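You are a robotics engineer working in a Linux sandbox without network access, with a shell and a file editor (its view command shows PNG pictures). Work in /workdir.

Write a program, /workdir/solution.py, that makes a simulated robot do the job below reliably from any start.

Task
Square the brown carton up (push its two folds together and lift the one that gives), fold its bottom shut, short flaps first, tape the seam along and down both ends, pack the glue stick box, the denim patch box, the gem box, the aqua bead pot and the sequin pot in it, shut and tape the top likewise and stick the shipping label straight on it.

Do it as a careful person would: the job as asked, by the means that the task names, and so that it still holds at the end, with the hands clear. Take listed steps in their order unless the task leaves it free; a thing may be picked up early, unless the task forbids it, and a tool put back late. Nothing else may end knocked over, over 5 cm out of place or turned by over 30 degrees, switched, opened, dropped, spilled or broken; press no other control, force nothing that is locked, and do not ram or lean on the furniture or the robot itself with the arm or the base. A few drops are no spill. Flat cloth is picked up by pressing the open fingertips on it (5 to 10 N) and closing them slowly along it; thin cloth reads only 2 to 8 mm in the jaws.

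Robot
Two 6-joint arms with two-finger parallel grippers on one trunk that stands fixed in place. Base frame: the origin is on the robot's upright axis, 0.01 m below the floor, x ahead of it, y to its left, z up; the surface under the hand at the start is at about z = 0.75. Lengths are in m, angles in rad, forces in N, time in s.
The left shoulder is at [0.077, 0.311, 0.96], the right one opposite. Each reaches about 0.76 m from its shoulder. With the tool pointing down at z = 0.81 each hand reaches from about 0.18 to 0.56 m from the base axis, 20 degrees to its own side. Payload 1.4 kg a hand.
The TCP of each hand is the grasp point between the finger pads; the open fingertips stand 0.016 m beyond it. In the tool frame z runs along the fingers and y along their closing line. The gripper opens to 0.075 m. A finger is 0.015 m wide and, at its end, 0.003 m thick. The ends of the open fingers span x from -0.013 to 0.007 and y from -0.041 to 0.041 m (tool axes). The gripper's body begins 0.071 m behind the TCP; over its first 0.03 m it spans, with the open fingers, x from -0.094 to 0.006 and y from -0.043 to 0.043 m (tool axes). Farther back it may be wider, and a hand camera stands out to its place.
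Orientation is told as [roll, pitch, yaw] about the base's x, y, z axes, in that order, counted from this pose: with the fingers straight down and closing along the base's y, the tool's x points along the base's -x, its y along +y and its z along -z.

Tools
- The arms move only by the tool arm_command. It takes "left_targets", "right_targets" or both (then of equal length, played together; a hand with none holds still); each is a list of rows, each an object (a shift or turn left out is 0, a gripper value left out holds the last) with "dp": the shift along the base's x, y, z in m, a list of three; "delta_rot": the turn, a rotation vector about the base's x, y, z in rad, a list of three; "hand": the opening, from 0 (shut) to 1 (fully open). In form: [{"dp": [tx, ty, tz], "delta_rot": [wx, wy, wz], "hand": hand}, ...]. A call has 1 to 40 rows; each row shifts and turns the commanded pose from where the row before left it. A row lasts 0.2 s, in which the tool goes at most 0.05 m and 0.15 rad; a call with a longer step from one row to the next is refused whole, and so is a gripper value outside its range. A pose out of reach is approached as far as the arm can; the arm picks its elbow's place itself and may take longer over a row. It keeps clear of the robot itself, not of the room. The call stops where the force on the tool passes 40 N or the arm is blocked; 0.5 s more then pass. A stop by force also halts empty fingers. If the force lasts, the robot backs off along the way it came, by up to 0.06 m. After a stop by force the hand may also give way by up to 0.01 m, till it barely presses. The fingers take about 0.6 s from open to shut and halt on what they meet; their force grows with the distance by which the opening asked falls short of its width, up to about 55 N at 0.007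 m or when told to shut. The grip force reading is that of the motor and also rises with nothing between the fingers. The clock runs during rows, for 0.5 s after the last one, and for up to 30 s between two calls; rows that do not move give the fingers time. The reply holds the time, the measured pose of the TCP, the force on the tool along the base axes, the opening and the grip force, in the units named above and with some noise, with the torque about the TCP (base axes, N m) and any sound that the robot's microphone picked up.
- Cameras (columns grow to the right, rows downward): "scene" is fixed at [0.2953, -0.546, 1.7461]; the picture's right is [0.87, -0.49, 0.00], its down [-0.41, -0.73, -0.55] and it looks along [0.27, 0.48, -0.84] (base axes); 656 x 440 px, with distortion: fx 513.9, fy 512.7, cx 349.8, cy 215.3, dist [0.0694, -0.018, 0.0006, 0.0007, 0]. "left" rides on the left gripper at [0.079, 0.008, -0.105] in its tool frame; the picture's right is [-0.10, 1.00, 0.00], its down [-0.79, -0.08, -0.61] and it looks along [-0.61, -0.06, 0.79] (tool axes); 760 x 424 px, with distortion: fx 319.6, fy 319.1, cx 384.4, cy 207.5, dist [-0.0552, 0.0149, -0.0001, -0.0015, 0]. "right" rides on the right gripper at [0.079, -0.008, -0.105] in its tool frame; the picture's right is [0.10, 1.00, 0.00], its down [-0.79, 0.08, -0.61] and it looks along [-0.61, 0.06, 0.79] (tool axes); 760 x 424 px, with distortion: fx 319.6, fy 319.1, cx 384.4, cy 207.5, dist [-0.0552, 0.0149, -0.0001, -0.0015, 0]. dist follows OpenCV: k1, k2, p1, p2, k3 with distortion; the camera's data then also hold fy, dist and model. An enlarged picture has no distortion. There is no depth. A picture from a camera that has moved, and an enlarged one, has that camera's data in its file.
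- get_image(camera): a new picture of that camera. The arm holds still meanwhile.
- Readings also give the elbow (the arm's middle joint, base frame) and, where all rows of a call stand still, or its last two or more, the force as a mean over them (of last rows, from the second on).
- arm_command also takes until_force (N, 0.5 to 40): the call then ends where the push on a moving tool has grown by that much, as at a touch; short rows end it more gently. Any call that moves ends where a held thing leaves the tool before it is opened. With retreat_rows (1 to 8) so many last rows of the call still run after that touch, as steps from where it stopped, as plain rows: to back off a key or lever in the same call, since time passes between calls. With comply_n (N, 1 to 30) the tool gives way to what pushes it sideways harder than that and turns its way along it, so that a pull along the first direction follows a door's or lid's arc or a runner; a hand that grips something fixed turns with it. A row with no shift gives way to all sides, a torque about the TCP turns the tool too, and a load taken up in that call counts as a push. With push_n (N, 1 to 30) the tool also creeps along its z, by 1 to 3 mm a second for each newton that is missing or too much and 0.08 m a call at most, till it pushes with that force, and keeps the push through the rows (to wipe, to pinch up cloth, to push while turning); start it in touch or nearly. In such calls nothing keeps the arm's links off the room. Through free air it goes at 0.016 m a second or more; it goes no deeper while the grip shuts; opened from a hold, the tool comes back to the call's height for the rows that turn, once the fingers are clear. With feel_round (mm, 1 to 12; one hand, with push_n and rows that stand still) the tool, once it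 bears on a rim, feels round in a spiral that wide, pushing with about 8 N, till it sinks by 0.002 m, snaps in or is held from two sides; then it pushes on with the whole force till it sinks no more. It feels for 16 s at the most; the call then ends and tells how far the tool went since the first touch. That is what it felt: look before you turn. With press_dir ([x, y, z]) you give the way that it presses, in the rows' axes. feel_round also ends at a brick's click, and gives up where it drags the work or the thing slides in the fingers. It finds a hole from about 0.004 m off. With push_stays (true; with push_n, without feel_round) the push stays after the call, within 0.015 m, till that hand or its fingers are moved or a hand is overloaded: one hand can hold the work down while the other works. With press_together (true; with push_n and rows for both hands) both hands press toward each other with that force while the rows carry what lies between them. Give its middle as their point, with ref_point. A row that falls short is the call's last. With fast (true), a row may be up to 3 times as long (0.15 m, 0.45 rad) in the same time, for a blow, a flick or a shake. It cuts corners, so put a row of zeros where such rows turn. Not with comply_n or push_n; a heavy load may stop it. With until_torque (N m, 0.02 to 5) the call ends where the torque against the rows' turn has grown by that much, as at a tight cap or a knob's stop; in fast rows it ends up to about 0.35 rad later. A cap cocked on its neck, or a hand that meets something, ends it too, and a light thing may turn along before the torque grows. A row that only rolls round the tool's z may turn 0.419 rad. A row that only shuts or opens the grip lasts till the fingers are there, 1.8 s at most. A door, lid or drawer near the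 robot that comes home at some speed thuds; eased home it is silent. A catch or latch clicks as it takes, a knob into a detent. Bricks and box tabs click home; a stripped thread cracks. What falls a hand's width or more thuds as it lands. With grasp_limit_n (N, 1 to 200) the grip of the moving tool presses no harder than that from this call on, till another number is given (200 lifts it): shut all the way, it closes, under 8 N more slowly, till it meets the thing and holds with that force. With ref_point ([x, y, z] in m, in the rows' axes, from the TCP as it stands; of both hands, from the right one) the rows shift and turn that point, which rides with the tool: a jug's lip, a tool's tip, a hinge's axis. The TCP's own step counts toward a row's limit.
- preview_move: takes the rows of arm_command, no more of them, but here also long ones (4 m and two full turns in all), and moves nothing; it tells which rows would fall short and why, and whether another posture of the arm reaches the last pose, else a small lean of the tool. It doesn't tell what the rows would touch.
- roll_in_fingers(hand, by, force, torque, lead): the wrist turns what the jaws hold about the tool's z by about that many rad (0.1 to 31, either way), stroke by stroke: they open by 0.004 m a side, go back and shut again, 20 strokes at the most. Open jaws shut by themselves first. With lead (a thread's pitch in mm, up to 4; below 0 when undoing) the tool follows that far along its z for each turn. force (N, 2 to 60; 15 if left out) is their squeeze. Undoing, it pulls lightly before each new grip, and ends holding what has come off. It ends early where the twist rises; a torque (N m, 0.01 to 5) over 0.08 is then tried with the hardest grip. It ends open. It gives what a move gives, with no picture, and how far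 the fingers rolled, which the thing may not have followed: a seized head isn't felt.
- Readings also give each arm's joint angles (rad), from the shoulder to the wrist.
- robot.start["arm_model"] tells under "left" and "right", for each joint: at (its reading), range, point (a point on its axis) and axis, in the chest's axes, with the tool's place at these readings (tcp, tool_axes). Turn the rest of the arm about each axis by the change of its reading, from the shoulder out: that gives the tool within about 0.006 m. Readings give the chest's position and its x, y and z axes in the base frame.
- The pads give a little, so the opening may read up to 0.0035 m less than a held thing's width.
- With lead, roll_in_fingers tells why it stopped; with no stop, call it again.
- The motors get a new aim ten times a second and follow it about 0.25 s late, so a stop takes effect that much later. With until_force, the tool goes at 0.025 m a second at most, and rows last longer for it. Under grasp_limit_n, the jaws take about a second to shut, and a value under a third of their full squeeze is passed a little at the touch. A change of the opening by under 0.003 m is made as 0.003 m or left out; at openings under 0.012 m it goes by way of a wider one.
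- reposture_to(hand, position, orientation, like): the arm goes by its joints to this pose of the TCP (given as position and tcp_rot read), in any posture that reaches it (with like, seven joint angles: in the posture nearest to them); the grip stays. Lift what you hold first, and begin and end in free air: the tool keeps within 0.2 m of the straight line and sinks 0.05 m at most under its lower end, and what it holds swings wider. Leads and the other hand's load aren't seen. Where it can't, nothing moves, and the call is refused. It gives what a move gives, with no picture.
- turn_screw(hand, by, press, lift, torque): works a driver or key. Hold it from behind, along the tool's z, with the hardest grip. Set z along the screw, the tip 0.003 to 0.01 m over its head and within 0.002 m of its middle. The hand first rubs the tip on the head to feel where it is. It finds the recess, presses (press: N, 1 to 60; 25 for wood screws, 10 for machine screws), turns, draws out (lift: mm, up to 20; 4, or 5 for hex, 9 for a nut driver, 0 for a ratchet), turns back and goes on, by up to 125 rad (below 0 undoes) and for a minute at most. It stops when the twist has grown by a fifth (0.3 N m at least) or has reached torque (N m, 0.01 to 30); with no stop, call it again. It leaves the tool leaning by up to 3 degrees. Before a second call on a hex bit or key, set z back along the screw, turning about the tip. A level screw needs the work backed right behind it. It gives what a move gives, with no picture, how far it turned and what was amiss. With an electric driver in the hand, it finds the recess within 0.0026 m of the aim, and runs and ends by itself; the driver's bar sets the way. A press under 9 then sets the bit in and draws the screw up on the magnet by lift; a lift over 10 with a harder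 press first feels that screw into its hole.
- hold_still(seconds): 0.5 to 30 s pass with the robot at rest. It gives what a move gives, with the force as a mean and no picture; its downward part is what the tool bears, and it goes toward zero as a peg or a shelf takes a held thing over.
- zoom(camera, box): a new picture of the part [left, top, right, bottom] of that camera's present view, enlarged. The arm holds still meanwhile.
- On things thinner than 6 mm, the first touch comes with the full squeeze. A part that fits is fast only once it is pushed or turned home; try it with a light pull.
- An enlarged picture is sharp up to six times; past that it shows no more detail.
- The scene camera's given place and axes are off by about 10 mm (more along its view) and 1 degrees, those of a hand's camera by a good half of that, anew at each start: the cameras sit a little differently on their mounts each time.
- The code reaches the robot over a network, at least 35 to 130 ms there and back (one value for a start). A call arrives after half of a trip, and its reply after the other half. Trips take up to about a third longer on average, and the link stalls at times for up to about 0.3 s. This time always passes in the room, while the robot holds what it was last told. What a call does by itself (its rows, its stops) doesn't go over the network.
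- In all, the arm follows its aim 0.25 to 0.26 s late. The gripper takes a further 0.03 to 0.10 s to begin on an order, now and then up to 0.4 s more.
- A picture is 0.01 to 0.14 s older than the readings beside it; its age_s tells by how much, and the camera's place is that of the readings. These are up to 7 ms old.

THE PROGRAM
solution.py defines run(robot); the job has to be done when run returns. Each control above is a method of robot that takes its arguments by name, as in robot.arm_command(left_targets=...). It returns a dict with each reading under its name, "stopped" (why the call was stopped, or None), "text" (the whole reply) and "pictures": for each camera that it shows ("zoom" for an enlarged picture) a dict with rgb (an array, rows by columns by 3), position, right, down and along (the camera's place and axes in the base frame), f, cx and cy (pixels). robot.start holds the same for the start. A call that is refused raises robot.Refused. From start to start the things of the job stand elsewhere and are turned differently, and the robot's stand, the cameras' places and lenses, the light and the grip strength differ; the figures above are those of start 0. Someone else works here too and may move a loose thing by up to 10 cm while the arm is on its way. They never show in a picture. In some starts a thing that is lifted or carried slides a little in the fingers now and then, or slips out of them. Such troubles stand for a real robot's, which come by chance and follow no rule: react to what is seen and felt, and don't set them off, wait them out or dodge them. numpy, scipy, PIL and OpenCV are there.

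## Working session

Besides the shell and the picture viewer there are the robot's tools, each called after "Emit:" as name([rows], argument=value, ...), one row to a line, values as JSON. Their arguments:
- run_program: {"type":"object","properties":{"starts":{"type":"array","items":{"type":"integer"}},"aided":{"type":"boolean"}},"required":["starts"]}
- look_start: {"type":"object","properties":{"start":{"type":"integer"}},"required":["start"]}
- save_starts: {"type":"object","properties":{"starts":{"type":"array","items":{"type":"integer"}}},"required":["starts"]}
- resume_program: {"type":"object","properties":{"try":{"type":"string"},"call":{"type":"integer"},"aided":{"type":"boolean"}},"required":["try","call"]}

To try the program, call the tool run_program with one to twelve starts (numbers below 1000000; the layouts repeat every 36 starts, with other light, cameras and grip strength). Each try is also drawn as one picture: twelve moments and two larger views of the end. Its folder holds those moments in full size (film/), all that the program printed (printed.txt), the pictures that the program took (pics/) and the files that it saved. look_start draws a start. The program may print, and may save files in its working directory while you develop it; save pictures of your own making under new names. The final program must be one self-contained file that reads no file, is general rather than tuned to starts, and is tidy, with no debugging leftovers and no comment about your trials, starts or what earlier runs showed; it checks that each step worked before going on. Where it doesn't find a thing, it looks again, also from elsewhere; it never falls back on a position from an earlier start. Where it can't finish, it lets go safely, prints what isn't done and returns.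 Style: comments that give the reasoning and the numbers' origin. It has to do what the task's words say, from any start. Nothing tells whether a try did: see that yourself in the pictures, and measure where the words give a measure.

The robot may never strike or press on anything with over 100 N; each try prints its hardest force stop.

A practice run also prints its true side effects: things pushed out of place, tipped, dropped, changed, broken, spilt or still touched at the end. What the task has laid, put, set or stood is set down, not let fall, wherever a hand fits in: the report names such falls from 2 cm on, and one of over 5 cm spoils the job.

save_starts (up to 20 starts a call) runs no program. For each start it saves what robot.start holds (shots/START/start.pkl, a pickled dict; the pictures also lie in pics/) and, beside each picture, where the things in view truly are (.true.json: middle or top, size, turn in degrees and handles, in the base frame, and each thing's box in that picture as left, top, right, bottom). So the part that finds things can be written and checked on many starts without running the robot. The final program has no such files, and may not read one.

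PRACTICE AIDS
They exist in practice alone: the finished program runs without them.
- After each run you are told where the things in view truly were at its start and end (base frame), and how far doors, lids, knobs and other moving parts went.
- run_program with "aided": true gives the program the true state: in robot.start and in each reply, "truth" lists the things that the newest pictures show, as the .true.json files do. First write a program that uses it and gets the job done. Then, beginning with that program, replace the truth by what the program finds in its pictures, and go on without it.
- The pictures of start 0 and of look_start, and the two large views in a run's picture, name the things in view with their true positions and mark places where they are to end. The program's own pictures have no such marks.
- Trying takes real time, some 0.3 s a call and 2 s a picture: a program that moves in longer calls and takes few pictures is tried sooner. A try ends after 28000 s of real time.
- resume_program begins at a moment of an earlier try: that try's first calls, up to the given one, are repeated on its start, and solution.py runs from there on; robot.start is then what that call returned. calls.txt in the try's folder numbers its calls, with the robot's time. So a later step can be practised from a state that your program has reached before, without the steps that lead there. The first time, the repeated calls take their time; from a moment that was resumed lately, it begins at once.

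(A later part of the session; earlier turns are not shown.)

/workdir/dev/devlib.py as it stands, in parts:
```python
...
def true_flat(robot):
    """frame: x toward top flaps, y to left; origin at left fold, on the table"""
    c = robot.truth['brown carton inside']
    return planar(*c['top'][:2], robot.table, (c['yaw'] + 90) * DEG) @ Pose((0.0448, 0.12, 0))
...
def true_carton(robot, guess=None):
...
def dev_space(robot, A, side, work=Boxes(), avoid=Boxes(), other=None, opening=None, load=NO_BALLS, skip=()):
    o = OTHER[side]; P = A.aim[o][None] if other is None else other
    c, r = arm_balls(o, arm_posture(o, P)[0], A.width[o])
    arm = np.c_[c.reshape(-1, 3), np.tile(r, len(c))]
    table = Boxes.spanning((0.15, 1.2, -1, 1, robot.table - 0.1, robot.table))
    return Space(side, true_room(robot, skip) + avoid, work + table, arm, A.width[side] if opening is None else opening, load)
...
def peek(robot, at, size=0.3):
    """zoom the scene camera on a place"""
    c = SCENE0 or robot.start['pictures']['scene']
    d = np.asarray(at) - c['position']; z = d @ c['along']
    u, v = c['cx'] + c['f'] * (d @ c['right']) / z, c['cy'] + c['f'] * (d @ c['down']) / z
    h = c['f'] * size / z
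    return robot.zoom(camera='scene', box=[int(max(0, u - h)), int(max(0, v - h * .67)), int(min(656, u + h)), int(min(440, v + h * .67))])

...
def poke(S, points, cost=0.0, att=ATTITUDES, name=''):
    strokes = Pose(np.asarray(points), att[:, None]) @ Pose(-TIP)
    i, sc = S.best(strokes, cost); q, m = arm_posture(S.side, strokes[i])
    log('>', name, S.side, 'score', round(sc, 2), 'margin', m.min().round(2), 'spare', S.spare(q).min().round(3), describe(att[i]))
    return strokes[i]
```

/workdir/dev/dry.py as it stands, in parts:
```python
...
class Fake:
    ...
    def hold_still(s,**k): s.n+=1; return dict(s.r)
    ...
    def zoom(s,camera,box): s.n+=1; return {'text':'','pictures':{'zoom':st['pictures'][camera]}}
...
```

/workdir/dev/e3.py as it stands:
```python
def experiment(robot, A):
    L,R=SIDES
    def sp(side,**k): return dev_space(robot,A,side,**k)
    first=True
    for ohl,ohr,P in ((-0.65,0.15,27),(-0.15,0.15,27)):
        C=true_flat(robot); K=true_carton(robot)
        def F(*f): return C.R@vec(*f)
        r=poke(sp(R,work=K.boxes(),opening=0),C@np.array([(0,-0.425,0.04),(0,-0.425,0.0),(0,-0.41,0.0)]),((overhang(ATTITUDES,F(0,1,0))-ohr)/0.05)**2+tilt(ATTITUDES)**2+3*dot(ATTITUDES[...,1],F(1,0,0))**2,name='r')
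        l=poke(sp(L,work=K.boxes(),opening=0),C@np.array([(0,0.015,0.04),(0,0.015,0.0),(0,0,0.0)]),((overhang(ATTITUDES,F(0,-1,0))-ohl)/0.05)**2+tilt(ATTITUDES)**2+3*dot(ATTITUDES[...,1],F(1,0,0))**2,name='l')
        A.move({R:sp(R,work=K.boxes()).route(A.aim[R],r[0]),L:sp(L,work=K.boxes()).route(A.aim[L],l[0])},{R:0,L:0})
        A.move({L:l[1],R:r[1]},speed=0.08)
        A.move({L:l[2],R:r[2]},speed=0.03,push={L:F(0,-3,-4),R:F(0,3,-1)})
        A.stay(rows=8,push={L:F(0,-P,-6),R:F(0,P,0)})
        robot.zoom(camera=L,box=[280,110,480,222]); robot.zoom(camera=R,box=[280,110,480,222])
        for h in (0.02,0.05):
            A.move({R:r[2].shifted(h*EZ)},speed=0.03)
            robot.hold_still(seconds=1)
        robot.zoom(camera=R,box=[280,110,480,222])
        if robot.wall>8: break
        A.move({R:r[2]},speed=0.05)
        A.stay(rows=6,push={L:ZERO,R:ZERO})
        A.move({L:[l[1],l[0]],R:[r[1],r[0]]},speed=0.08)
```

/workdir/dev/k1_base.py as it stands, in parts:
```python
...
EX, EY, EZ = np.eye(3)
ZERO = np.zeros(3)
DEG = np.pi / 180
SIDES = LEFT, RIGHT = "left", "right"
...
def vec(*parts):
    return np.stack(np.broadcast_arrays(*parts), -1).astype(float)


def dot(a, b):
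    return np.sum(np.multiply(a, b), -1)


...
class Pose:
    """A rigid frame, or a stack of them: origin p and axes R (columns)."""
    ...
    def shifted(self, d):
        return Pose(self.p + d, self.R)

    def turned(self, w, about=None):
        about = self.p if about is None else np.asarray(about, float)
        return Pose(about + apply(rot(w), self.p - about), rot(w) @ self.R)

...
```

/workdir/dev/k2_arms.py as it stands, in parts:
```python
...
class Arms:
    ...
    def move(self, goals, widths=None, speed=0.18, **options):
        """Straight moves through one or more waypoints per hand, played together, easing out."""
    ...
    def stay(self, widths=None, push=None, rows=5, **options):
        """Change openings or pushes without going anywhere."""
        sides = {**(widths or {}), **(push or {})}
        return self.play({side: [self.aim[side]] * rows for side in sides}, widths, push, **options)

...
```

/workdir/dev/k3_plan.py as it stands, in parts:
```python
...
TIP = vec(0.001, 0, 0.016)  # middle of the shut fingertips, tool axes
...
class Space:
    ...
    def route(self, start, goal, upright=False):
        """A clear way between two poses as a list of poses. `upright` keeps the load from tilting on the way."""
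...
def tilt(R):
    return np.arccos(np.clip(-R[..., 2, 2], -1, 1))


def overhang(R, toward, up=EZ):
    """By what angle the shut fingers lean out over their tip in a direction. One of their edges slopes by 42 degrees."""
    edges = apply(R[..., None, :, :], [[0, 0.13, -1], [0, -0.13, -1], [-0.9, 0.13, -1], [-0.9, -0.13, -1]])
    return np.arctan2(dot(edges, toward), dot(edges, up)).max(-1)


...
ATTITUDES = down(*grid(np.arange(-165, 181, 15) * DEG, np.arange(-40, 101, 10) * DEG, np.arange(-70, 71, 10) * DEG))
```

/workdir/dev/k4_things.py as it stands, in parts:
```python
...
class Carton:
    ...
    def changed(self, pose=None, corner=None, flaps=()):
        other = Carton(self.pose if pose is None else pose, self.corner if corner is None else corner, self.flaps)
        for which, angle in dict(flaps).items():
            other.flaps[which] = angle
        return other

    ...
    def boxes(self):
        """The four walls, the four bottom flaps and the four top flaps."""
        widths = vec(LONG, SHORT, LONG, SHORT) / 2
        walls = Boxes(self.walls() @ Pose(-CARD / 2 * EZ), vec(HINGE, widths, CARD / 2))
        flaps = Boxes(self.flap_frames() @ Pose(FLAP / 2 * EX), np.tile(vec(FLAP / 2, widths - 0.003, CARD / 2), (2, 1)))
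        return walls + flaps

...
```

Emit:
run_program(starts=[28], aided=true)

```text
start 28: the program ran to its end; ended at 43 s after 28 calls; force stops 1, the hardest at 40 N; side effects: order carton is still touched; picture: runs/022_start28/film.png
truly, at the start (base frame, m): brown carton middle [0.493, 0.022, 0.75], turned -91.0 degrees; glue stick box middle [0.617, 0.331, 0.768], turned -80.0 degrees; brown carton inside top [0.449, 0.023, 0.836], turned -91.0 degrees; denim patch box middle [0.538, 0.317, 0.767], turned -80.0 degrees; gem box middle [0.458, 0.303, 0.769], turned -80.0 degrees; aqua bead pot middle [0.373, 0.334, 0.775], turned -80.0 degrees; sequin pot middle [0.389, 0.245, 0.775], turned -80.0 degrees; shipping label middle [0.673, -0.267, 0.823], turned -87.0 degrees; brown carton back bottom flap middle [0.396, -0.145, 0.76], turned to 0.0 degrees (shut 90.0, open 0.0); brown carton front bottom flap middle [0.4, 0.024, 0.75], turned to 0.0 degrees (shut 90.0, open 0.0); brown carton right bottom flap middle [0.399, -0.181, 0.753], turned to -0.0 degrees (shut 90.0, open 0.0); brown carton left bottom flap middle [0.404, 0.059, 0.757], turned to 0.0 degrees (shut 90.0, open 0.0); brown carton back wall middle [0.49, -0.147, 0.76], turned to 178.0 degrees (shut 90.0, open 0.0); brown carton right wall middle [0.489, -0.183, 0.753], turned to 2.0 degrees (shut 90.0, open 0.0); brown carton left wall middle [0.494, 0.057, 0.757], turned to 2.0 degrees (shut 90.0, open 0.0); brown carton back top flap middle [0.583, -0.15, 0.76], turned to 0.0 degrees (shut 90.0, open 0.0)
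truly, at the end (base frame, m): brown carton middle [0.5, 0.041, 0.78], turned -88.0 degrees; glue stick box middle [0.617, 0.331, 0.768], turned -80.0 degrees; brown carton inside top [0.456, 0.029, 0.866], turned -88.0 degrees; denim patch box middle [0.538, 0.317, 0.767], turned -80.0 degrees; gem box middle [0.458, 0.303, 0.769], turned -80.0 degrees; aqua bead pot middle [0.373, 0.334, 0.775], turned -80.0 degrees; sequin pot middle [0.389, 0.245, 0.775], turned -80.0 degrees; shipping label middle [0.673, -0.267, 0.823], turned -87.0 degrees; brown carton left wall middle [0.499, 0.075, 0.791], turned to 2.0 degrees (shut 90.0, open 0.0); red tape gun middle [0.451, -0.377, 0.777], turned 5.0 degrees; brown carton right wall middle [0.507, -0.163, 0.757], turned to 2.0 degrees (shut 90.0, open 0.0); brown carton left bottom flap middle [0.409, 0.072, 0.791], turned to 0.0 degrees (shut 90.0, open 0.0); brown carton right bottom flap middle [0.417, -0.165, 0.758], turned to 0.3 degrees (shut 90.0, open 0.0); brown carton left top flap middle [0.589, 0.078, 0.791], turned to 0.0 degrees (shut 90.0, open 0.0); brown carton back wall middle [0.505, -0.129, 0.769], turned to 178.0 degrees (shut 90.0, open 0.0); order board middle [0.499, 0.31, 0.752], turned -80.0 degrees
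truly, parts that move: brown carton back bottom flap turns from 90 (shut) to 0 (open) degrees: 0 at the start, 0 to 0 on the way, 0 at the end; brown carton front bottom flap turns from 90 (shut) to 0 (open) degrees: 0 at the start, 0 to 0 on the way, 0 at the end; brown carton right bottom flap turns from 90 (shut) to 0 (open) degrees: -0 at the start, -0 to 0.3 on the way, 0.3 at the end; brown carton left bottom flap turns from 90 (shut) to 0 (open) degrees: 0 at the start, 0 to 0 on the way, 0 at the end; brown carton back wall turns from 90 (shut) to 0 (open) degrees: 178 at the start, 177.2 to 178 on the way, 178 at the end; brown carton right wall turns from 90 (shut) to 0 (open) degrees: 2 at the start, 2 to 2.8 on the way, 2 at the end; brown carton left wall turns from 90 (shut) to 0 (open) degrees: 2 at the start, 2 to 2.8 on the way, 2 at the end; brown carton back top flap turns from 90 (shut) to 0 (open) degrees: 0 at the start, 0 to 0 on the way, 0 at the end
```

```bash
cd /workdir && G='^#' dev/L "" 3 400
```

```text
runs/022_start28
#1 arm_ t=5.5 | L[0.494 0.166 0.796] e[-3 -1 -4] r[0 1 0] F[2 1 3] w0.0 | R[ 0.485 -0.286  0.802] e[-2 -3 -2] r[ 0  1 -1] F[-10   0   1] w0.0 C[0.493, 0.022, 0.75] y-91 t0 W=2.0
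#2 arm_ t=6.9 | L[0.492 0.166 0.757] e[-5 -2 -3] r[0 1 0] F[-2  1  3] w0.0 | R[ 0.484 -0.286  0.762] e[-3 -3 -2] r[0 1 0] F[1 0 4] w0.0
#3 arm_ t=8.2 | L[0.493 0.159 0.755] e[-4  6 -5] r[0 1 0] F[2 7 7] w0.0 | R[ 0.483 -0.27   0.76 ] e[-4 -2 -4] r[0 1 0] F[-6 -7  4] w0.0 C[0.494, 0.031, 0.75] y-91 t0 W=2.0
#4 arm_ t=10.9 | L[0.494 0.17  0.751] e[-3 17 -9] r[3 1 1] F[1 4 0] w0.0 | R[ 0.484 -0.284  0.761] e[ -3 -17  -3] r[-4  1  0] F[ 1 -3 -1] w0.0 C[0.494, 0.032, 0.75] y-91 t0 W=2.3  !! stopped in row 8 (right hand): the arm was blocked (hand on something outside); the commanded pose is now the measured one
#7 arm_ t=12.8 | R[ 0.486 -0.265  0.782] e[-1  3 -1] r[0 0 0] F[ 1  0 -5] w0.0 C[0.493, 0.028, 0.75] y-91 t0 W=2.0
#8 hold t=14.4 | L[0.491 0.153 0.754] e[-1 -4  0] r[ 0  0 -1] F[0 1 0] w0.0 | R[ 0.485 -0.265  0.782] e[-1  3 -1] r[0 0 0] F[ 0  0 -5] w0.0
#9 arm_ t=16.4 | R[ 0.486 -0.265  0.812] e[-1  3 -2] r[0 0 0] F[ 1  0 -5] w0.0
#10 hold t=18.0 | L[0.491 0.153 0.754] e[-1 -4  0] r[ 0  0 -1] F[0 1 0] w0.0 | R[ 0.485 -0.265  0.813] e[-1  2 -1] r[0 1 0] F[ 0  0 -5] w0.0
#12 arm_ t=20.0 | R[ 0.484 -0.266  0.77 ] e[-3  2  6] r[0 0 0] F[ 0 -2  7] w0.0 C[0.492, 0.028, 0.751] y-91 t0 W=2.0
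#13 arm_ t=21.8 | L[0.489 0.153 0.756] e[-4 -4  2] r[ 0  1 -1] F[1 2 1] w0.0 | R[ 0.485 -0.266  0.77 ] e[-2  2  6] r[0 0 0] F[ 0 -1  7] w0.0
#14 arm_ t=23.4 | L[0.491 0.161 0.799] e[-6 -7 -1] r[-1  1 -1] F[ 1 -1 -4] w0.0 | R[ 0.487 -0.275  0.803] e[ 1  7 -1] r[0 0 0] F[ 0  1 -4] w0.0 C[0.491, 0.027, 0.75] y-90 t0 W=2.0
#15 arm_ t=25.4 | L[0.488 0.159 0.801] e[ -6 -12  -1] r[-1  1 -1] F[-14   0   1] w0.0 | R[ 0.49  -0.269  0.809] e[1 8 5] r[ 1 -1  1] F[-8 -2  0] w0.0
#16 arm_ t=26.8 | L[0.486 0.16  0.761] e[ -8 -11  -1] r[-1  1 -2] F[1 0 2] w0.0 | R[ 0.488 -0.269  0.762] e[-1  8 -2] r[0 0 1] F[ 2 -1  4] w0.0 C[0.491, 0.028, 0.75] y-90 t0 W=2.0
#17 arm_ t=28.2 | L[0.483 0.159 0.756] e[-11   3  -6] r[ 1  3 -1] F[-13   7   6] w0.0 | R[ 0.488 -0.267  0.76 ] e[-1 -5 -3] r[0 0 0] F[-2 -8  4] w0.0 C[0.491, 0.033, 0.75] y-90 t0 W=2.0
#18 arm_ t=30.8 | L[0.482 0.173 0.753] e[-12  18  -9] r[4 3 0] F[-4  2  0] w0.0 | R[ 0.492 -0.282  0.763] e[  3 -20  -1] r[-4  0  0] F[4 0 1] w0.0 C[0.492, 0.035, 0.751] y-90 t0 W=2.8  !! stopped in row 8 (left hand): the force on the tool passed its limit at 40 N (the readings are from after the stop); the commanded pose is now
#21 arm_ t=32.5 | R[ 0.484 -0.257  0.78 ] e[-5  5 -4] r[0 1 0] F[ 0 -1 -5] w0.0 C[0.492, 0.032, 0.751] y-89 t0 W=2.0
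#22 hold t=34.1 | L[0.481 0.154 0.756] e[-2 -3  1] r[ 0  0 -1] F[-3  1  0] w0.0 | R[ 0.484 -0.257  0.78 ] e[-5  5 -4] r[0 1 0] F[ 0 -1 -4] w0.0
#23 arm_ t=36.1 | R[ 0.484 -0.256  0.811] e[-5  6 -3] r[0 1 0] F[ 1 -1 -5] w0.0 C[0.492, 0.031, 0.751] y-89 t0 W=2.0
#24 hold t=37.7 | L[0.481 0.154 0.756] e[-2 -3  1] r[ 0  0 -1] F[-2  1  0] w0.0 | R[ 0.484 -0.256  0.811] e[-5  6 -3] r[0 1 0] F[ 1 -1 -4] w0.0
#26 arm_ t=39.8 | R[ 0.482 -0.257  0.77 ] e[-7  5  6] r[0 1 0] F[-1 -1  8] w0.0 C[0.491, 0.031, 0.751] y-89 t1 W=2.0
#27 arm_ t=41.6 | L[0.479 0.153 0.757] e[-4 -4  2] r[-1  1 -1] F[-2  2  2] w0.0 | R[ 0.483 -0.257  0.769] e[-6  5  5] r[0 1 0] F[-5 -2  9] w0.0
#28 arm_ t=43.2 | L[0.489 0.164 0.798] e[-5 -6 -4] r[-1  1 -1] F[ 2 -1 -5] w0.0 | R[ 0.486 -0.272  0.802] e[-3  5 -2] r[0 0 0] F[ 0  1 -5] w0.0 C[0.5, 0.041, 0.78] y-88 t7 W=2.0
```

View /workdir/dev/m.png

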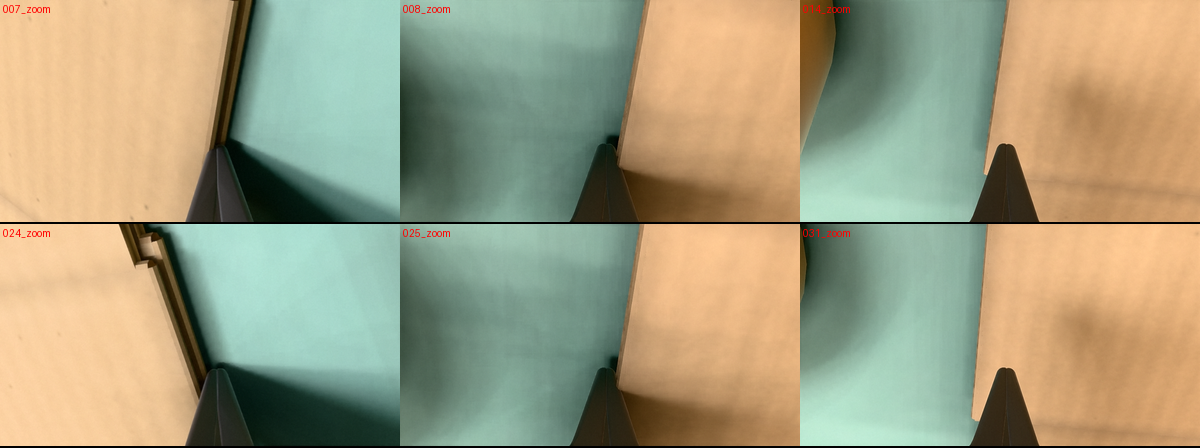

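```bash
cd /workdir && python3 - <<'EOF'
s=open('dev/e3.py').read()
s=s.replace("((-0.65,0.15,27),(-0.15,0.15,27))","((-0.15,0.15,21),)")
s=s.replace("        robot.zoom(camera=L,box=[280,110,480,222]); robot.zoom(camera=R,box=[280,110,480,222])\n","")
s=s.replace("for h in (0.02,0.05):","for h in (0.01,0.025,0.05,0.08):")
s=s[:s.index("        robot.zoom(camera=R")]+"        robot.zoom(camera=L,box=[280,110,480,222]); robot.zoom(camera=R,box=[280,110,480,222]); peek(robot,C@(0,-0.2,0.05),0.35)\n"
open('dev/e3.py','w').write(s)
EOF
dev/B e3.py 28 | tail -1
```

```text
dry calls 15 worst margin (np.float64(0.173), 1, 'left', array([0.259, 0.498, 0.997]))
```

Emit:
run_program(starts=[28], aided=true)

```text
start 28: the program ran to its end; ended at 22 s after 15 calls; force stops 0; side effects: order carton right is still touched; order carton left is still touched; order carton back top is still touched; picture: runs/023_start28/film.png
truly, at the start (base frame, m): brown carton middle [0.493, 0.022, 0.75], turned -91.0 degrees; glue stick box middle [0.617, 0.331, 0.768], turned -80.0 degrees; brown carton inside top [0.449, 0.023, 0.836], turned -91.0 degrees; denim patch box middle [0.538, 0.317, 0.767], turned -80.0 degrees; gem box middle [0.458, 0.303, 0.769], turned -80.0 degrees; aqua bead pot middle [0.373, 0.334, 0.775], turned -80.0 degrees; sequin pot middle [0.389, 0.245, 0.775], turned -80.0 degrees; shipping label middle [0.673, -0.267, 0.823], turned -87.0 degrees; brown carton back bottom flap middle [0.396, -0.145, 0.76], turned to 0.0 degrees (shut 90.0, open 0.0); brown carton front bottom flap middle [0.4, 0.024, 0.75], turned to 0.0 degrees (shut 90.0, open 0.0); brown carton right bottom flap middle [0.399, -0.181, 0.753], turned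 to -0.0 degrees (shut 90.0, open 0.0); brown carton left bottom flap middle [0.404, 0.059, 0.757], turned to 0.0 degrees (shut 90.0, open 0.0); brown carton back wall middle [0.49, -0.147, 0.76], turned to 178.0 degrees (shut 90.0, open 0.0); brown carton right wall middle [0.489, -0.183, 0.753], turned to 2.0 degrees (shut 90.0, open 0.0); brown carton left wall middle [0.494, 0.057, 0.757], turned to 2.0 degrees (shut 90.0, open 0.0); brown carton back top flap middle [0.583, -0.15, 0.76], turned to 0.0 degrees (shut 90.0, open 0.0)
truly, at the end (base frame, m): brown carton middle [0.475, -0.11, 0.767], turned -86.0 degrees; glue stick box middle [0.617, 0.331, 0.768], turned -80.0 degrees; brown carton inside top [0.434, -0.125, 0.855], turned -86.0 degrees; denim patch box middle [0.538, 0.317, 0.767], turned -80.0 degrees; gem box middle [0.458, 0.303, 0.769], turned -80.0 degrees; aqua bead pot middle [0.373, 0.334, 0.775], turned -80.0 degrees; sequin pot middle [0.389, 0.245, 0.775], turned -80.0 degrees; shipping label middle [0.673, -0.267, 0.823], turned -87.0 degrees; brown carton right wall middle [0.482, -0.181, 0.823], turned to 133.3 degrees (shut 90.0, open 0.0); brown carton left wall middle [0.464, 0.059, 0.853], turned to 133.4 degrees (shut 90.0, open 0.0); brown carton left bottom flap middle [0.375, 0.052, 0.855], turned to 0.1 degrees (shut 90.0, open 0.0); brown carton right bottom flap middle [0.393, -0.188, 0.826], turned to -0.0 degrees (shut 90.0, open 0.0); brown carton right top flap middle [0.572, -0.174, 0.82], turned to -0.1 degrees (shut 90.0, open 0.0); brown carton left top flap middle [0.554, 0.066, 0.85], turned to 1.4 degrees (shut 90.0, open 0.0); brown carton back wall middle [0.471, -0.011, 0.909], turned to 46.7 degrees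 (shut 90.0, open 0.0); brown carton front bottom flap middle [0.381, -0.118, 0.771], turned to 1.0 degrees (shut 90.0, open 0.0)
truly, parts that move: brown carton back bottom flap turns from 90 (shut) to 0 (open) degrees: 0 at the start, 0 to 0 on the way, 0 at the end; brown carton front bottom flap turns from 90 (shut) to 0 (open) degrees: 0 at the start, 0 to 1 on the way, 1 at the end; brown carton right bottom flap turns from 90 (shut) to 0 (open) degrees: -0 at the start, -0 to 0.1 on the way, -0 at the end; brown carton left bottom flap turns from 90 (shut) to 0 (open) degrees: 0 at the start, 0 to 0.1 on the way, 0.1 at the end; brown carton back wall turns from 90 (shut) to 0 (open) degrees: 178 at the start, 46.7 to 178 on the way, 46.7 at the end; brown carton right wall turns from 90 (shut) to 0 (open) degrees: 2 at the start, 2 to 133.3 on the way, 133.3 at the end; brown carton left wall turns from 90 (shut) to 0 (open) degrees: 2 at the start, 2 to 133.4 on the way, 133.4 at the end; brown carton back top flap turns from 90 (shut) to 0 (open) degrees: 0 at the start, 0 to 0 on the way, 0 at the end
```

```bash
cd /workdir && G='^#' dev/L "" 3 400
```

```text
runs/023_start28
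#1 arm_ t=4.0 | L[0.49  0.163 0.799] e[-3  1 -4] r[ 1  0 -1] F[-10   2   1] w0.0 | R[ 0.485 -0.286  0.801] e[-1 -3 -3] r[0 0 0] F[-10   0   1] w0.0 C[0.493, 0.022, 0.75] y-91 t0 W=2.0
#2 arm_ t=5.4 | L[0.49  0.162 0.762] e[-3  0 -1] r[0 0 0] F[1 1 3] w0.0 | R[ 0.484 -0.286  0.762] e[-2 -3 -2] r[0 0 0] F[1 0 4] w0.0
#3 arm_ t=6.8 | L[0.486 0.152 0.757] e[-7  5 -6] r[0 1 0] F[-6  8  8] w0.0 | R[ 0.484 -0.273  0.76 ] e[-3 -6 -4] r[0 0 0] F[-11  -8   4] w0.0 C[0.493, 0.027, 0.75] y-91 t0 W=2.0
#4 arm_ t=9.1 | L[0.483 0.155 0.755] e[-9  8 -8] r[2 2 0] F[-9 30  8] w0.0 | R[ 0.489 -0.276  0.763] e[ 2 -8 -1] r[-2  0  0] F[ -4 -27  -1] w0.0 C[0.495, 0.028, 0.751] y-91 t1 W=2.5
#5 arm_ t=10.2 | R[ 0.489 -0.275  0.777] e[ 2 -7  3] r[-2  0  0] F[  1 -25  -4] w0.0 C[0.495, 0.028, 0.75] y-91 t0 W=7.6
#6 hold t=11.8 | L[0.483 0.155 0.755] e[-9  8 -8] r[2 2 0] F[-7 29  8] w0.0 | R[ 0.489 -0.275  0.777] e[ 2 -7  3] r[-2  0  0] F[  1 -25  -3] w0.0 C[0.495, 0.028, 0.75] y-91 t0 W=7.9
#7 arm_ t=13.2 | R[ 0.491 -0.272  0.8  ] e[ 4 -4 11] r[-2 -1  0] F[  0 -24   0] w0.0 C[0.495, 0.027, 0.75] y-90 t0 W=15.7
#8 hold t=14.8 | L[0.484 0.153 0.755] e[-9  6 -8] r[2 2 0] F[-8 27  8] w0.0 | R[ 0.492 -0.272  0.802] e[ 5 -4 13] r[-2 -1  0] F[  0 -24   0] w0.0 C[0.496, 0.026, 0.75] y-90 t0 W=16.4
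#9 arm_ t=16.6 | R[ 0.493 -0.259  0.835] e[ 6  9 21] r[ 0 -2  1] F[ -1 -20   2] w0.0 C[0.496, 0.026, 0.75] y-90 t0 W=28.5
#10 hold t=18.1 | L[0.484 0.153 0.755] e[-9  6 -8] r[2 2 0] F[-8 27  8] w0.0 | R[ 0.493 -0.258  0.837] e[ 6 10 23] r[ 0 -2  1] F[ -1 -21   3] w0.0 C[0.496, 0.026, 0.75] y-90 t0 W=29.2
#11 arm_ t=20.1 | R[ 0.484 -0.163  0.884] e[ -3 104  40] r[18 -2  6] F[ 0 -5  3] w0.0 C[0.474, -0.106, 0.765] y-85 t6 W=129.8
#12 hold t=21.7 | L[0.449 0.048 0.771] e[-43 -99   8] r[-17   6  -9] F[-7  6  1] w0.0 | R[ 0.483 -0.159  0.886] e[ -4 109  42] r[20 -2  6] F[ 0 -5  3] w0.0 C[0.475, -0.11, 0.767] y-86 t8 W=133.2
#13 zoom left C[0.475, -0.11, 0.767] y-86 t8 W=133.3
```

View /workdir/dev/m.png

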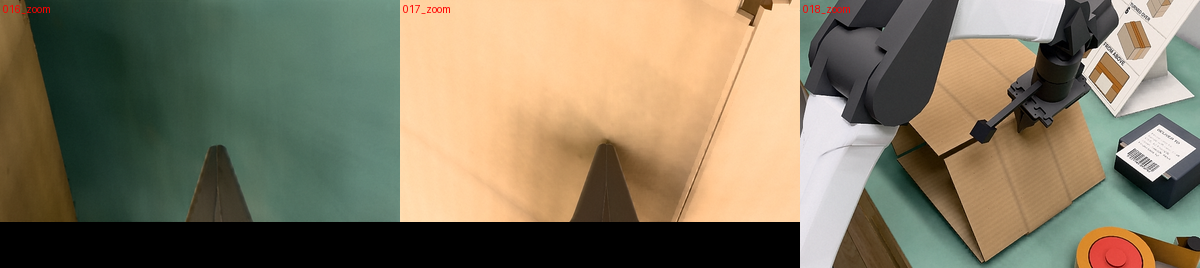

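```bash
cd /workdir
cat > dev/e3.py <<'EOF'
def square(robot,A,top=110):
    L,R=SIDES
    def sp(side,**k): return dev_space(robot,A,side,**k)
    C=true_flat(robot); K=true_carton(robot)
    def F(*f): return C.R@vec(*f)
    ang=vec(2,6,15,30,50,70,90,top)*DEG
    pts=np.vstack([(0,-0.425,0.04),(0,-0.425,0.0),vec(0,-0.24-0.17*np.cos(ang)-0.005*np.sin(ang),0.17*np.sin(ang)-0.006-0.008*np.sin(ang))])
    r=poke(sp(R,work=K.boxes(),opening=0),C@pts,((overhang(ATTITUDES,F(0,1,0))-0.15)/0.05)**2+tilt(ATTITUDES)**2+3*dot(ATTITUDES[...,1],F(1,0,0))**2,name='r')
    l=poke(sp(L,work=K.changed(corner=top*DEG).boxes(),opening=0),C@np.array([(0,0.015,0.0),(0,0.004,0.0)]),(np.maximum(overhang(ATTITUDES,F(0,-1,0))+0.15,0)/0.05)**2+tilt(ATTITUDES)**2+3*dot(ATTITUDES[...,1],F(1,0,0))**2,name='l')
    A.move({R:sp(R,work=K.boxes()).route(A.aim[R],r[0]),L:sp(L,work=K.boxes()).route(A.aim[L],l[0].shifted(0.04*EZ))},{R:0,L:0})
    A.move({L:l[0],R:r[1]},speed=0.08)
    A.move({L:l[1],R:r[2]},speed=0.03,push={L:F(0,-3,-4),R:F(0,3,-1)})
    A.stay(rows=6,push={L:F(0,-19,-6),R:F(0,19,0)})
    for P,f in zip(r[3:],(17,12,7,4,3,2,2)):
        A.move({R:P},speed=0.06,push={L:F(0,-f,-2-f/5),R:F(0,f,0)})
    return C,l,r
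def experiment(robot, A):
    L,R=SIDES
    C,l,r=square(robot,A)
    A.move({R:r[-1].shifted(C.R@(0,-0.12,0))},speed=0.08,push={L:ZERO,R:ZERO})
    robot.hold_still(seconds=2);robot.hold_still(seconds=20)
    peek(robot,C@(0,-0.2,0.05),0.35)
EOF
dev/B e3.py 28
```

```text
> r right score 2.13 margin 0.47 spare -0.007 z[ 0.34  0.   -0.94] cam[-0.94  0.   -0.34]
> l left score 3.19 margin 0.73 spare -0.008 z[-0.   -0.66 -0.75] cam[-0.98 -0.15  0.13]
dry calls 15 worst margin (np.float64(0.04), 1, 'left', array([0.234, 0.52 , 1.042]))
```

```bash
cd /workdir && python3 - <<'EOF'
s=open('dev/e3.py').read()
s=s.replace("K.changed(corner=top*DEG).boxes()","K.changed(corner=85*DEG).boxes()")
s=s.replace("""    for P,f in zip(r[3:],(17,12,7,4,3,2,2)):
        A.move({R:P},""","""    for P,f,t in zip(r[3:],(17,12,7,4,3,2,2),(0,0,0,0.1,0.2,0.35,0.5)):
        A.move({R:P,L:l[1].turned(F(-t,0,0),l[1]@TIP)},""")
open('dev/e3.py','w').write(s)
EOF
dev/B e3.py 28
```

```text
> r right score 2.13 margin 0.47 spare -0.007 z[ 0.34  0.   -0.94] cam[-0.94  0.   -0.34]
> l left score 0.28 margin 0.71 spare 0.007 z[ 0.   -0.5  -0.87] cam[-1.  0.  0.]
dry calls 15 worst margin (np.float64(0.14), 1, 'left', array([0.262, 0.5  , 1.003]))
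```

Emit:
run_program(starts=[28], aided=true)

```text
start 28: the program ran to its end; ended at 47 s after 15 calls; force stops 0; side effects: order carton right is still touched; order carton left is still touched; picture: runs/024_start28/film.png
truly, at the start (base frame, m): brown carton middle [0.493, 0.022, 0.75], turned -91.0 degrees; glue stick box middle [0.617, 0.331, 0.768], turned -80.0 degrees; brown carton inside top [0.449, 0.023, 0.836], turned -91.0 degrees; denim patch box middle [0.538, 0.317, 0.767], turned -80.0 degrees; gem box middle [0.458, 0.303, 0.769], turned -80.0 degrees; aqua bead pot middle [0.373, 0.334, 0.775], turned -80.0 degrees; sequin pot middle [0.389, 0.245, 0.775], turned -80.0 degrees; shipping label middle [0.673, -0.267, 0.823], turned -87.0 degrees; brown carton back bottom flap middle [0.396, -0.145, 0.76], turned to 0.0 degrees (shut 90.0, open 0.0); brown carton front bottom flap middle [0.4, 0.024, 0.75], turned to 0.0 degrees (shut 90.0, open 0.0); brown carton right bottom flap middle [0.399, -0.181, 0.753], turned to -0.0 degrees (shut 90.0, open 0.0); brown carton left bottom flap middle [0.404, 0.059, 0.757], turned to 0.0 degrees (shut 90.0, open 0.0); brown carton back wall middle [0.49, -0.147, 0.76], turned to 178.0 degrees (shut 90.0, open 0.0); brown carton right wall middle [0.489, -0.183, 0.753], turned to 2.0 degrees (shut 90.0, open 0.0); brown carton left wall middle [0.494, 0.057, 0.757], turned to 2.0 degrees (shut 90.0, open 0.0); brown carton back top flap middle [0.583, -0.15, 0.76], turned to 0.0 degrees (shut 90.0, open 0.0)
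truly, at the end (base frame, m): brown carton middle [0.495, 0.032, 0.75], turned -92.0 degrees; glue stick box middle [0.617, 0.331, 0.768], turned -80.0 degrees; brown carton inside top [0.45, 0.034, 0.837], turned -92.0 degrees; denim patch box middle [0.538, 0.317, 0.767], turned -80.0 degrees; gem box middle [0.458, 0.303, 0.769], turned -80.0 degrees; aqua bead pot middle [0.373, 0.334, 0.775], turned -80.0 degrees; sequin pot middle [0.389, 0.245, 0.775], turned -80.0 degrees; shipping label middle [0.673, -0.267, 0.823], turned -87.0 degrees; brown carton left wall middle [0.498, 0.121, 0.832], turned to 67.2 degrees (shut 90.0, open 0.0); brown carton right wall middle [0.489, -0.122, 0.829], turned to 67.2 degrees (shut 90.0, open 0.0); brown carton left bottom flap middle [0.409, 0.124, 0.832], turned to 0.0 degrees (shut 90.0, open 0.0); brown carton right bottom flap middle [0.399, -0.119, 0.829], turned to 0.0 degrees (shut 90.0, open 0.0); brown carton back wall middle [0.492, -0.034, 0.91], turned to 112.8 degrees (shut 90.0, open 0.0); brown carton right top flap middle [0.579, -0.126, 0.829], turned to -0.0 degrees (shut 90.0, open 0.0); brown carton left top flap middle [0.588, 0.117, 0.832], turned to 0.0 degrees (shut 90.0, open 0.0); order board middle [0.499, 0.31, 0.752], turned -80.0 degrees
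truly, parts that move: brown carton back bottom flap turns from 90 (shut) to 0 (open) degrees: 0 at the start, 0 to 0 on the way, 0 at the end; brown carton front bottom flap turns from 90 (shut) to 0 (open) degrees: 0 at the start, 0 to 0 on the way, 0 at the end; brown carton right bottom flap turns from 90 (shut) to 0 (open) degrees: -0 at the start, -0 to -0 on the way, 0 at the end; brown carton left bottom flap turns from 90 (shut) to 0 (open) degrees: 0 at the start, 0 to 0 on the way, 0 at the end; brown carton back wall turns from 90 (shut) to 0 (open) degrees: 178 at the start, 66.9 to 178 on the way, 112.8 at the end; brown carton right wall turns from 90 (shut) to 0 (open) degrees: 2 at the start, 2 to 113.1 on the way, 67.2 at the end; brown carton left wall turns from 90 (shut) to 0 (open) degrees: 2 at the start, 2 to 113.1 on the way, 67.2 at the end; brown carton back top flap turns from 90 (shut) to 0 (open) degrees: 0 at the start, 0 to 0 on the way, 0 at the end
```

```bash
cd /workdir && G='^#' dev/L "" 3 500
```

```text
runs/024_start28
#1 arm_ t=4.2 | L[0.497 0.165 0.799] e[ 0  0 -3] r[1 0 0] F[-12   1   1] w0.0 | R[ 0.481 -0.284  0.801] e[-3 -1 -3] r[0 1 0] F[0 1 3] w0.0 C[0.493, 0.022, 0.75] y-91 t0 W=2.0
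#2 arm_ t=5.5 | L[0.494 0.165 0.76 ] e[-4  0 -2] r[0 1 0] F[0 1 3] w0.0 | R[ 0.481 -0.284  0.76 ] e[-3 -1 -3] r[0 1 0] F[0 0 4] w0.0
#3 arm_ t=6.9 | L[0.492 0.157 0.755] e[-5  2 -7] r[1 1 0] F[-6  6  7] w0.0 | R[ 0.48  -0.27   0.759] e[-4 -2 -4] r[0 1 0] F[-4 -7  4] w0.0 C[0.494, 0.031, 0.75] y-92 t0 W=2.0
#4 arm_ t=8.8 | L[0.49  0.159 0.754] e[-7  5 -8] r[ 2  1 -1] F[-5 26  9] w0.0 | R[ 0.481 -0.272  0.76 ] e[-3 -5 -3] r[-1  0  0] F[ -6 -26  -1] w0.0 C[0.495, 0.032, 0.75] y-91 t0 W=2.3
#5 arm_ t=10.0 | L[0.491 0.158 0.754] e[-6  4 -7] r[ 1  1 -1] F[-1 16  6] w0.0 | R[ 0.486 -0.27   0.776] e[ 2 -2  1] r[0 0 0] F[  0 -16  -4] w0.0 C[0.496, 0.032, 0.75] y-91 t0 W=7.6
#6 arm_ t=11.5 | L[0.492 0.157 0.754] e[-5  3 -7] r[1 1 0] F[-2  9  2] w0.0 | R[ 0.49  -0.265  0.801] e[ 5 -2  2] r[ 0 -1  0] F[ 1 -8 -5] w0.0 C[0.497, 0.032, 0.754] y-90 t2 W=11.9
#7 arm_ t=13.1 | L[0.492 0.157 0.755] e[-4  3 -7] r[1 1 0] F[-6  4  1] w0.0 | R[ 0.491 -0.245  0.843] e[6 3 5] r[ 0 -2  0] F[-1 -6 -3] w0.0 C[0.497, 0.031, 0.75] y-90 t0 W=31.8
#8 arm_ t=15.1 | L[0.492 0.159 0.754] e[-5  3 -7] r[1 1 0] F[-2  3  5] w0.0 | R[ 0.491 -0.206  0.888] e[6 5 7] r[ 1 -2  0] F[-1 -4 -4] w0.0 C[0.497, 0.032, 0.75] y-91 t0 W=52.1
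#9 arm_ t=17.1 | L[0.492 0.16  0.754] e[-5  3 -6] r[1 1 0] F[-2  1  5] w0.0 | R[ 0.492 -0.157  0.916] e[6 4 6] r[ 1 -2  0] F[-9 -8 -1] w0.0 C[0.496, 0.032, 0.751] y-91 t0 W=71.3
#10 arm_ t=19.1 | L[0.493 0.162 0.752] e[-4  3 -6] r[1 1 0] F[-14  -1   6] w0.0 | R[ 0.488 -0.098  0.92 ] e[1 5 0] r[1 0 0] F[-11  -9  -4] w0.0 C[0.494, 0.032, 0.751] y-92 t1 W=91.8
#11 arm_ t=21.1 | L[0.493 0.163 0.75 ] e[-4  3 -6] r[1 1 0] F[-12  -2   6] w0.0 | R[ 0.488 -0.038  0.91 ] e[0 7 0] r[1 0 0] F[-13 -10  -4] w0.0 C[0.492, 0.032, 0.753] y-93 t0 W=113.1
#12 arm_ t=23.6 | L[0.495 0.163 0.75 ] e[-2  3 -6] r[1 0 0] F[-4 -1 -2] w0.0 | R[ 0.485 -0.167  0.906] e[-1 -3 -4] r[0 1 0] F[9 4 1] w0.0 C[0.495, 0.032, 0.75] y-92 t0 W=67.2
#13 hold t=26.1 | L[0.495 0.163 0.75 ] e[-2  3 -6] r[1 0 0] F[-3 -1 -3] w0.0 | R[ 0.485 -0.167  0.905] e[-1 -3 -4] r[0 1 0] F[8 4 0] w0.0
#14 hold t=46.7 | L[0.495 0.163 0.75 ] e[-2  3 -6] r[1 0 0] F[-3 -1 -3] w0.0 | R[ 0.485 -0.167  0.905] e[-1 -3 -4] r[0 1 0] F[8 4 1] w0.0
```

```bash
cd /workdir && cat dev/build.py; cat > dev/e4.py <<'EOF'
def experiment(robot, A):
    L,R=SIDES
    C=true_flat(robot)
    def F(*f): return C.R@vec(*f)
    RR=A.aim[R].R
    def at(a,r=0.155): a=a*DEG; return Pose(C@vec(0,-0.24-r*np.cos(a)-0.006*np.sin(a),r*np.sin(a)+0.004-0.004*np.cos(a)),RR)@Pose(-TIP)
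    A.move({R:A.aim[R].shifted(F(0,-0.08,0))},speed=0.08)
    robot.hold_still(seconds=2);robot.hold_still(seconds=10)
    l0=A.aim[L]
    A.move({L:l0.turned(F(-0.1,0,0),l0@TIP)},push={L:-4*EZ})
    for top,wait in ((125,0),(125,20),(140,0)):
        w=robot.wall
        A.move({R:[at(w-12)]+[at(a) for a in np.linspace(w,top,6)]},speed=0.1)
        if wait: robot.hold_still(seconds=wait)
        A.move({R:[at(a,0.16) for a in np.linspace(top,70,5)]+[at(60,0.2)]},speed=0.1)
        robot.hold_still(seconds=2)
    peek(robot,C@(0,-0.2,0.05),0.35)
EOF
dev/B e4.py 28 024 12
```

```text
import sys,glob,pickle,json,os
exp=sys.argv[1]
src=''.join(open(f).read() for f in sorted(glob.glob('/workdir/dev/k[0-9]*.py')))
res=None;n=0;sc=None
START=int(sys.argv[2]); KNOWN={}
for f in glob.glob(f'/workdir/shots/{START%36}/pics/*.true.json'):
    d=json.load(open(f))
    for t in (d if isinstance(d,list) else d.get('things',d)): KNOWN[t['name']]=t
for f in glob.glob(f'/workdir/runs/019_start{START}/hist.pkl'):
    for h in pickle.load(open(f,'rb')):
        for t in h.get('truth') or []: KNOWN[t['name']]=t
TABLE=KNOWN['glue stick box']['foot_top_z'][0]-0.008
if len(sys.argv)>3:
    d=glob.glob(f'/workdir/runs/{int(sys.argv[3]):03d}_start{START}*')[0]; n=int(sys.argv[4])
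    H=[h for h in pickle.load(open(d+'/hist.pkl','rb')) if h['n']<=n]
    truth={}
    for h in H:
        for t in h.get('truth') or []: truth[t['name']]=t
    rep=[h for h in H if 'left_position' in h][-1]
    st=pickle.load(open(d+'/states.pkl','rb')).get(n)
    res=pickle.dumps({**{k:H[-1][k] for k in ('aim','sent','going','trim','push','wanted','offset','width')},'reply':rep,'truth':truth,'state':st})
    s=int(os.path.basename(d).split('start')[1].split('_')[0])
    f=d+'/pics/000_scene.json'
    sc=json.load(open(f if os.path.exists(f) else f'/workdir/shots/{s}/pics/000_scene.json'))
    print('resume',os.path.basename(d),n)
src+=f"\nRESUME={res!r}\nRESUME_N={n}\nSCENE0={sc!r}\nSTART={START}\nKNOWN={KNOWN!r}\nTABLE={TABLE}\n"+open('/workdir/dev/devlib.py').read()+'\n'+''.join(open('/workdir/dev/'+e).read() for e in exp.split(','))
open('/workdir/solution.py','w').write(src)
compile(src,'solution.py','exec')
resume 024_start28 12
dry calls 15 worst margin (np.float64(0.055), 12, 'right', array([0.48 , 0.034, 0.865]))
```

Emit:
resume_program(try="024_start28", call=12, aided=true)

```text
start 28: the program ran to its end; ended at 90 s after 15 calls; force stops 0; side effects: order carton left is still touched; order board is still touched; picture: runs/025_start28/film.png
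truly, at the start (base frame, m): brown carton middle [0.493, 0.022, 0.75], turned -91.0 degrees; glue stick box middle [0.617, 0.331, 0.768], turned -80.0 degrees; brown carton inside top [0.449, 0.023, 0.836], turned -91.0 degrees; denim patch box middle [0.538, 0.317, 0.767], turned -80.0 degrees; gem box middle [0.458, 0.303, 0.769], turned -80.0 degrees; aqua bead pot middle [0.373, 0.334, 0.775], turned -80.0 degrees; sequin pot middle [0.389, 0.245, 0.775], turned -80.0 degrees; shipping label middle [0.673, -0.267, 0.823], turned -87.0 degrees; brown carton back bottom flap middle [0.396, -0.145, 0.76], turned to 0.0 degrees (shut 90.0, open 0.0); brown carton front bottom flap middle [0.4, 0.024, 0.75], turned to 0.0 degrees (shut 90.0, open 0.0); brown carton right bottom flap middle [0.399, -0.181, 0.753], turned to -0.0 degrees (shut 90.0, open 0.0); brown carton left bottom flap middle [0.404, 0.059, 0.757], turned to 0.0 degrees (shut 90.0, open 0.0); brown carton back wall middle [0.49, -0.147, 0.76], turned to 178.0 degrees (shut 90.0, open 0.0); brown carton right wall middle [0.489, -0.183, 0.753], turned to 2.0 degrees (shut 90.0, open 0.0); brown carton left wall middle [0.494, 0.057, 0.757], turned to 2.0 degrees (shut 90.0, open 0.0); brown carton back top flap middle [0.583, -0.15, 0.76], turned to 0.0 degrees (shut 90.0, open 0.0)
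truly, at the end (base frame, m): brown carton middle [0.487, 0.03, 0.752], turned -96.0 degrees; glue stick box middle [0.617, 0.332, 0.768], turned -80.0 degrees; brown carton inside top [0.442, 0.033, 0.839], turned -96.0 degrees; denim patch box middle [0.538, 0.318, 0.767], turned -80.0 degrees; gem box middle [0.458, 0.304, 0.769], turned -80.0 degrees; aqua bead pot middle [0.373, 0.334, 0.775], turned -80.0 degrees; sequin pot middle [0.389, 0.246, 0.775], turned -80.0 degrees; shipping label middle [0.673, -0.267, 0.823], turned -87.0 degrees; brown carton left wall middle [0.498, 0.135, 0.84], turned to 79.9 degrees (shut 90.0, open 0.0); brown carton left bottom flap middle [0.409, 0.145, 0.84], turned to 0.0 degrees (shut 90.0, open 0.0); brown carton left top flap middle [0.588, 0.125, 0.84], turned to 0.0 degrees (shut 90.0, open 0.0); brown carton right wall middle [0.471, -0.107, 0.835], turned to 79.9 degrees (shut 90.0, open 0.0); order board middle [0.499, 0.311, 0.752], turned -80.0 degrees; brown carton right top flap middle [0.561, -0.117, 0.835], turned to -0.0 degrees (shut 90.0, open 0.0); brown carton front bottom flap middle [0.393, 0.04, 0.752], turned to 0.1 degrees (shut 90.0, open 0.0); brown carton right bottom flap middle [0.382, -0.097, 0.835], turned to 0.0 degrees (shut 90.0, open 0.0)
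truly, parts that move: brown carton back bottom flap turns from 90 (shut) to 0 (open) degrees: 0 at the start, 0 to 0 on the way, 0 at the end; brown carton front bottom flap turns from 90 (shut) to 0 (open) degrees: 0 at the start, 0 to 0.1 on the way, 0.1 at the end; brown carton right bottom flap turns from 90 (shut) to 0 (open) degrees: -0 at the start, -0 to -0 on the way, 0 at the end; brown carton left bottom flap turns from 90 (shut) to 0 (open) degrees: 0 at the start, 0 to 0 on the way, 0 at the end; brown carton back wall turns from 90 (shut) to 0 (open) degrees: 178 at the start, 45 to 178 on the way, 45 at the end; brown carton right wall turns from 90 (shut) to 0 (open) degrees: 2 at the start, 2 to 135 on the way, 79.9 at the end; brown carton left wall turns from 90 (shut) to 0 (open) degrees: 2 at the start, 2 to 135 on the way, 79.9 at the end; brown carton back top flap turns from 90 (shut) to 0 (open) degrees: 0 at the start, 0 to 0 on the way, 0 at the end
```

```bash
cd /workdir && dev/L "" 3 500
```

```text
runs/025_start28
#13 arm_ t=25.6 | R[ 0.483 -0.245  0.907] e[ 0 -1 -2] r[0 1 0] F[11  2  2] w0.0 C[0.495, 0.032, 0.75] y-92 t0 W=41.4
#14 hold t=28.1 | L[0.495 0.163 0.751] e[-2  3 -6] r[1 0 0] F[-3 -1 -3] w0.0 | R[ 0.482 -0.246  0.907] e[-1 -1 -2] r[0 1 0] F[11  3  1] w0.0
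#15 hold t=38.7 | L[0.495 0.163 0.751] e[-2  3 -6] r[1 0 0] F[-3 -1 -3] w0.0 | R[ 0.482 -0.246  0.907] e[-1 -1 -2] r[0 1 0] F[11  3  1] w0.0
#16 arm_ t=39.9 | L[0.497 0.163 0.754] e[ 0  2 -1] r[2 0 0] F[-11  -5  10] w0.0 C[0.496, 0.032, 0.751] y-93 t1 W=41.1
#17 arm_ t=44.1 | R[ 0.49  -0.012  0.894] e[ 1 -8 -3] r[-2  0  0] F[-13 -12  -3] w0.0 C[0.495, 0.032, 0.754] y-93 t2 W=125.4
#18 arm_ t=47.1 | R[ 0.482 -0.194  0.936] e[ 0 -1 -3] r[0 0 0] F[10  5  1] w0.0 C[0.494, 0.031, 0.751] y-93 t1 W=54.4
#19 hold t=49.7 | L[0.497 0.163 0.755] e[0 2 0] r[2 0 0] F[-10  -4  10] w0.0 | R[ 0.482 -0.194  0.936] e[-1 -1 -3] r[0 1 0] F[10  4  2] w0.0 C[0.494, 0.031, 0.751] y-93 t1 W=54.1
#20 arm_ t=53.7 | R[ 0.489 -0.011  0.894] e[ 0 -7 -3] r[-1  0  0] F[-13 -12  -4] w0.0 C[0.489, 0.032, 0.756] y-96 t2 W=125.8
#21 hold t=74.2 | L[0.497 0.163 0.755] e[0 2 0] r[2 0 0] F[-10  -4  10] w0.0 | R[ 0.489 -0.01   0.894] e[ 0 -7 -3] r[-1  0  0] F[-13 -12  -4] w0.0
#22 arm_ t=77.2 | R[ 0.481 -0.194  0.935] e[-2 -1 -4] r[0 1 0] F[11  4  1] w0.0 C[0.489, 0.031, 0.752] y-95 t1 W=72.8
#23 hold t=79.8 | L[0.497 0.163 0.755] e[0 2 0] r[2 0 0] F[-9 -4 10] w0.0 | R[ 0.48  -0.194  0.935] e[-2 -1 -3] r[0 1 0] F[10  4  2] w0.0 C[0.489, 0.031, 0.752] y-95 t1 W=72.7
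#24 arm_ t=83.4 | R[0.49  0.005 0.881] e[  0 -22  11] r[-4  0 -1] F[-11 -14   2] w0.0 C[0.487, 0.028, 0.755] y-96 t3 W=135.0
#25 arm_ t=86.8 | R[ 0.481 -0.194  0.936] e[-2 -1 -3] r[0 1 0] F[10  4  1] w0.0 C[0.487, 0.03, 0.752] y-96 t1 W=80.0
#26 hold t=89.4 | L[0.497 0.163 0.756] e[0 3 1] r[1 0 0] F[-9 -4 10] w0.0 | R[ 0.48  -0.194  0.936] e[-2 -1 -3] r[0 1 0] F[10  4  1] w0.0 C[0.487, 0.03, 0.752] y-96 t1 W=79.9
real time 110
```

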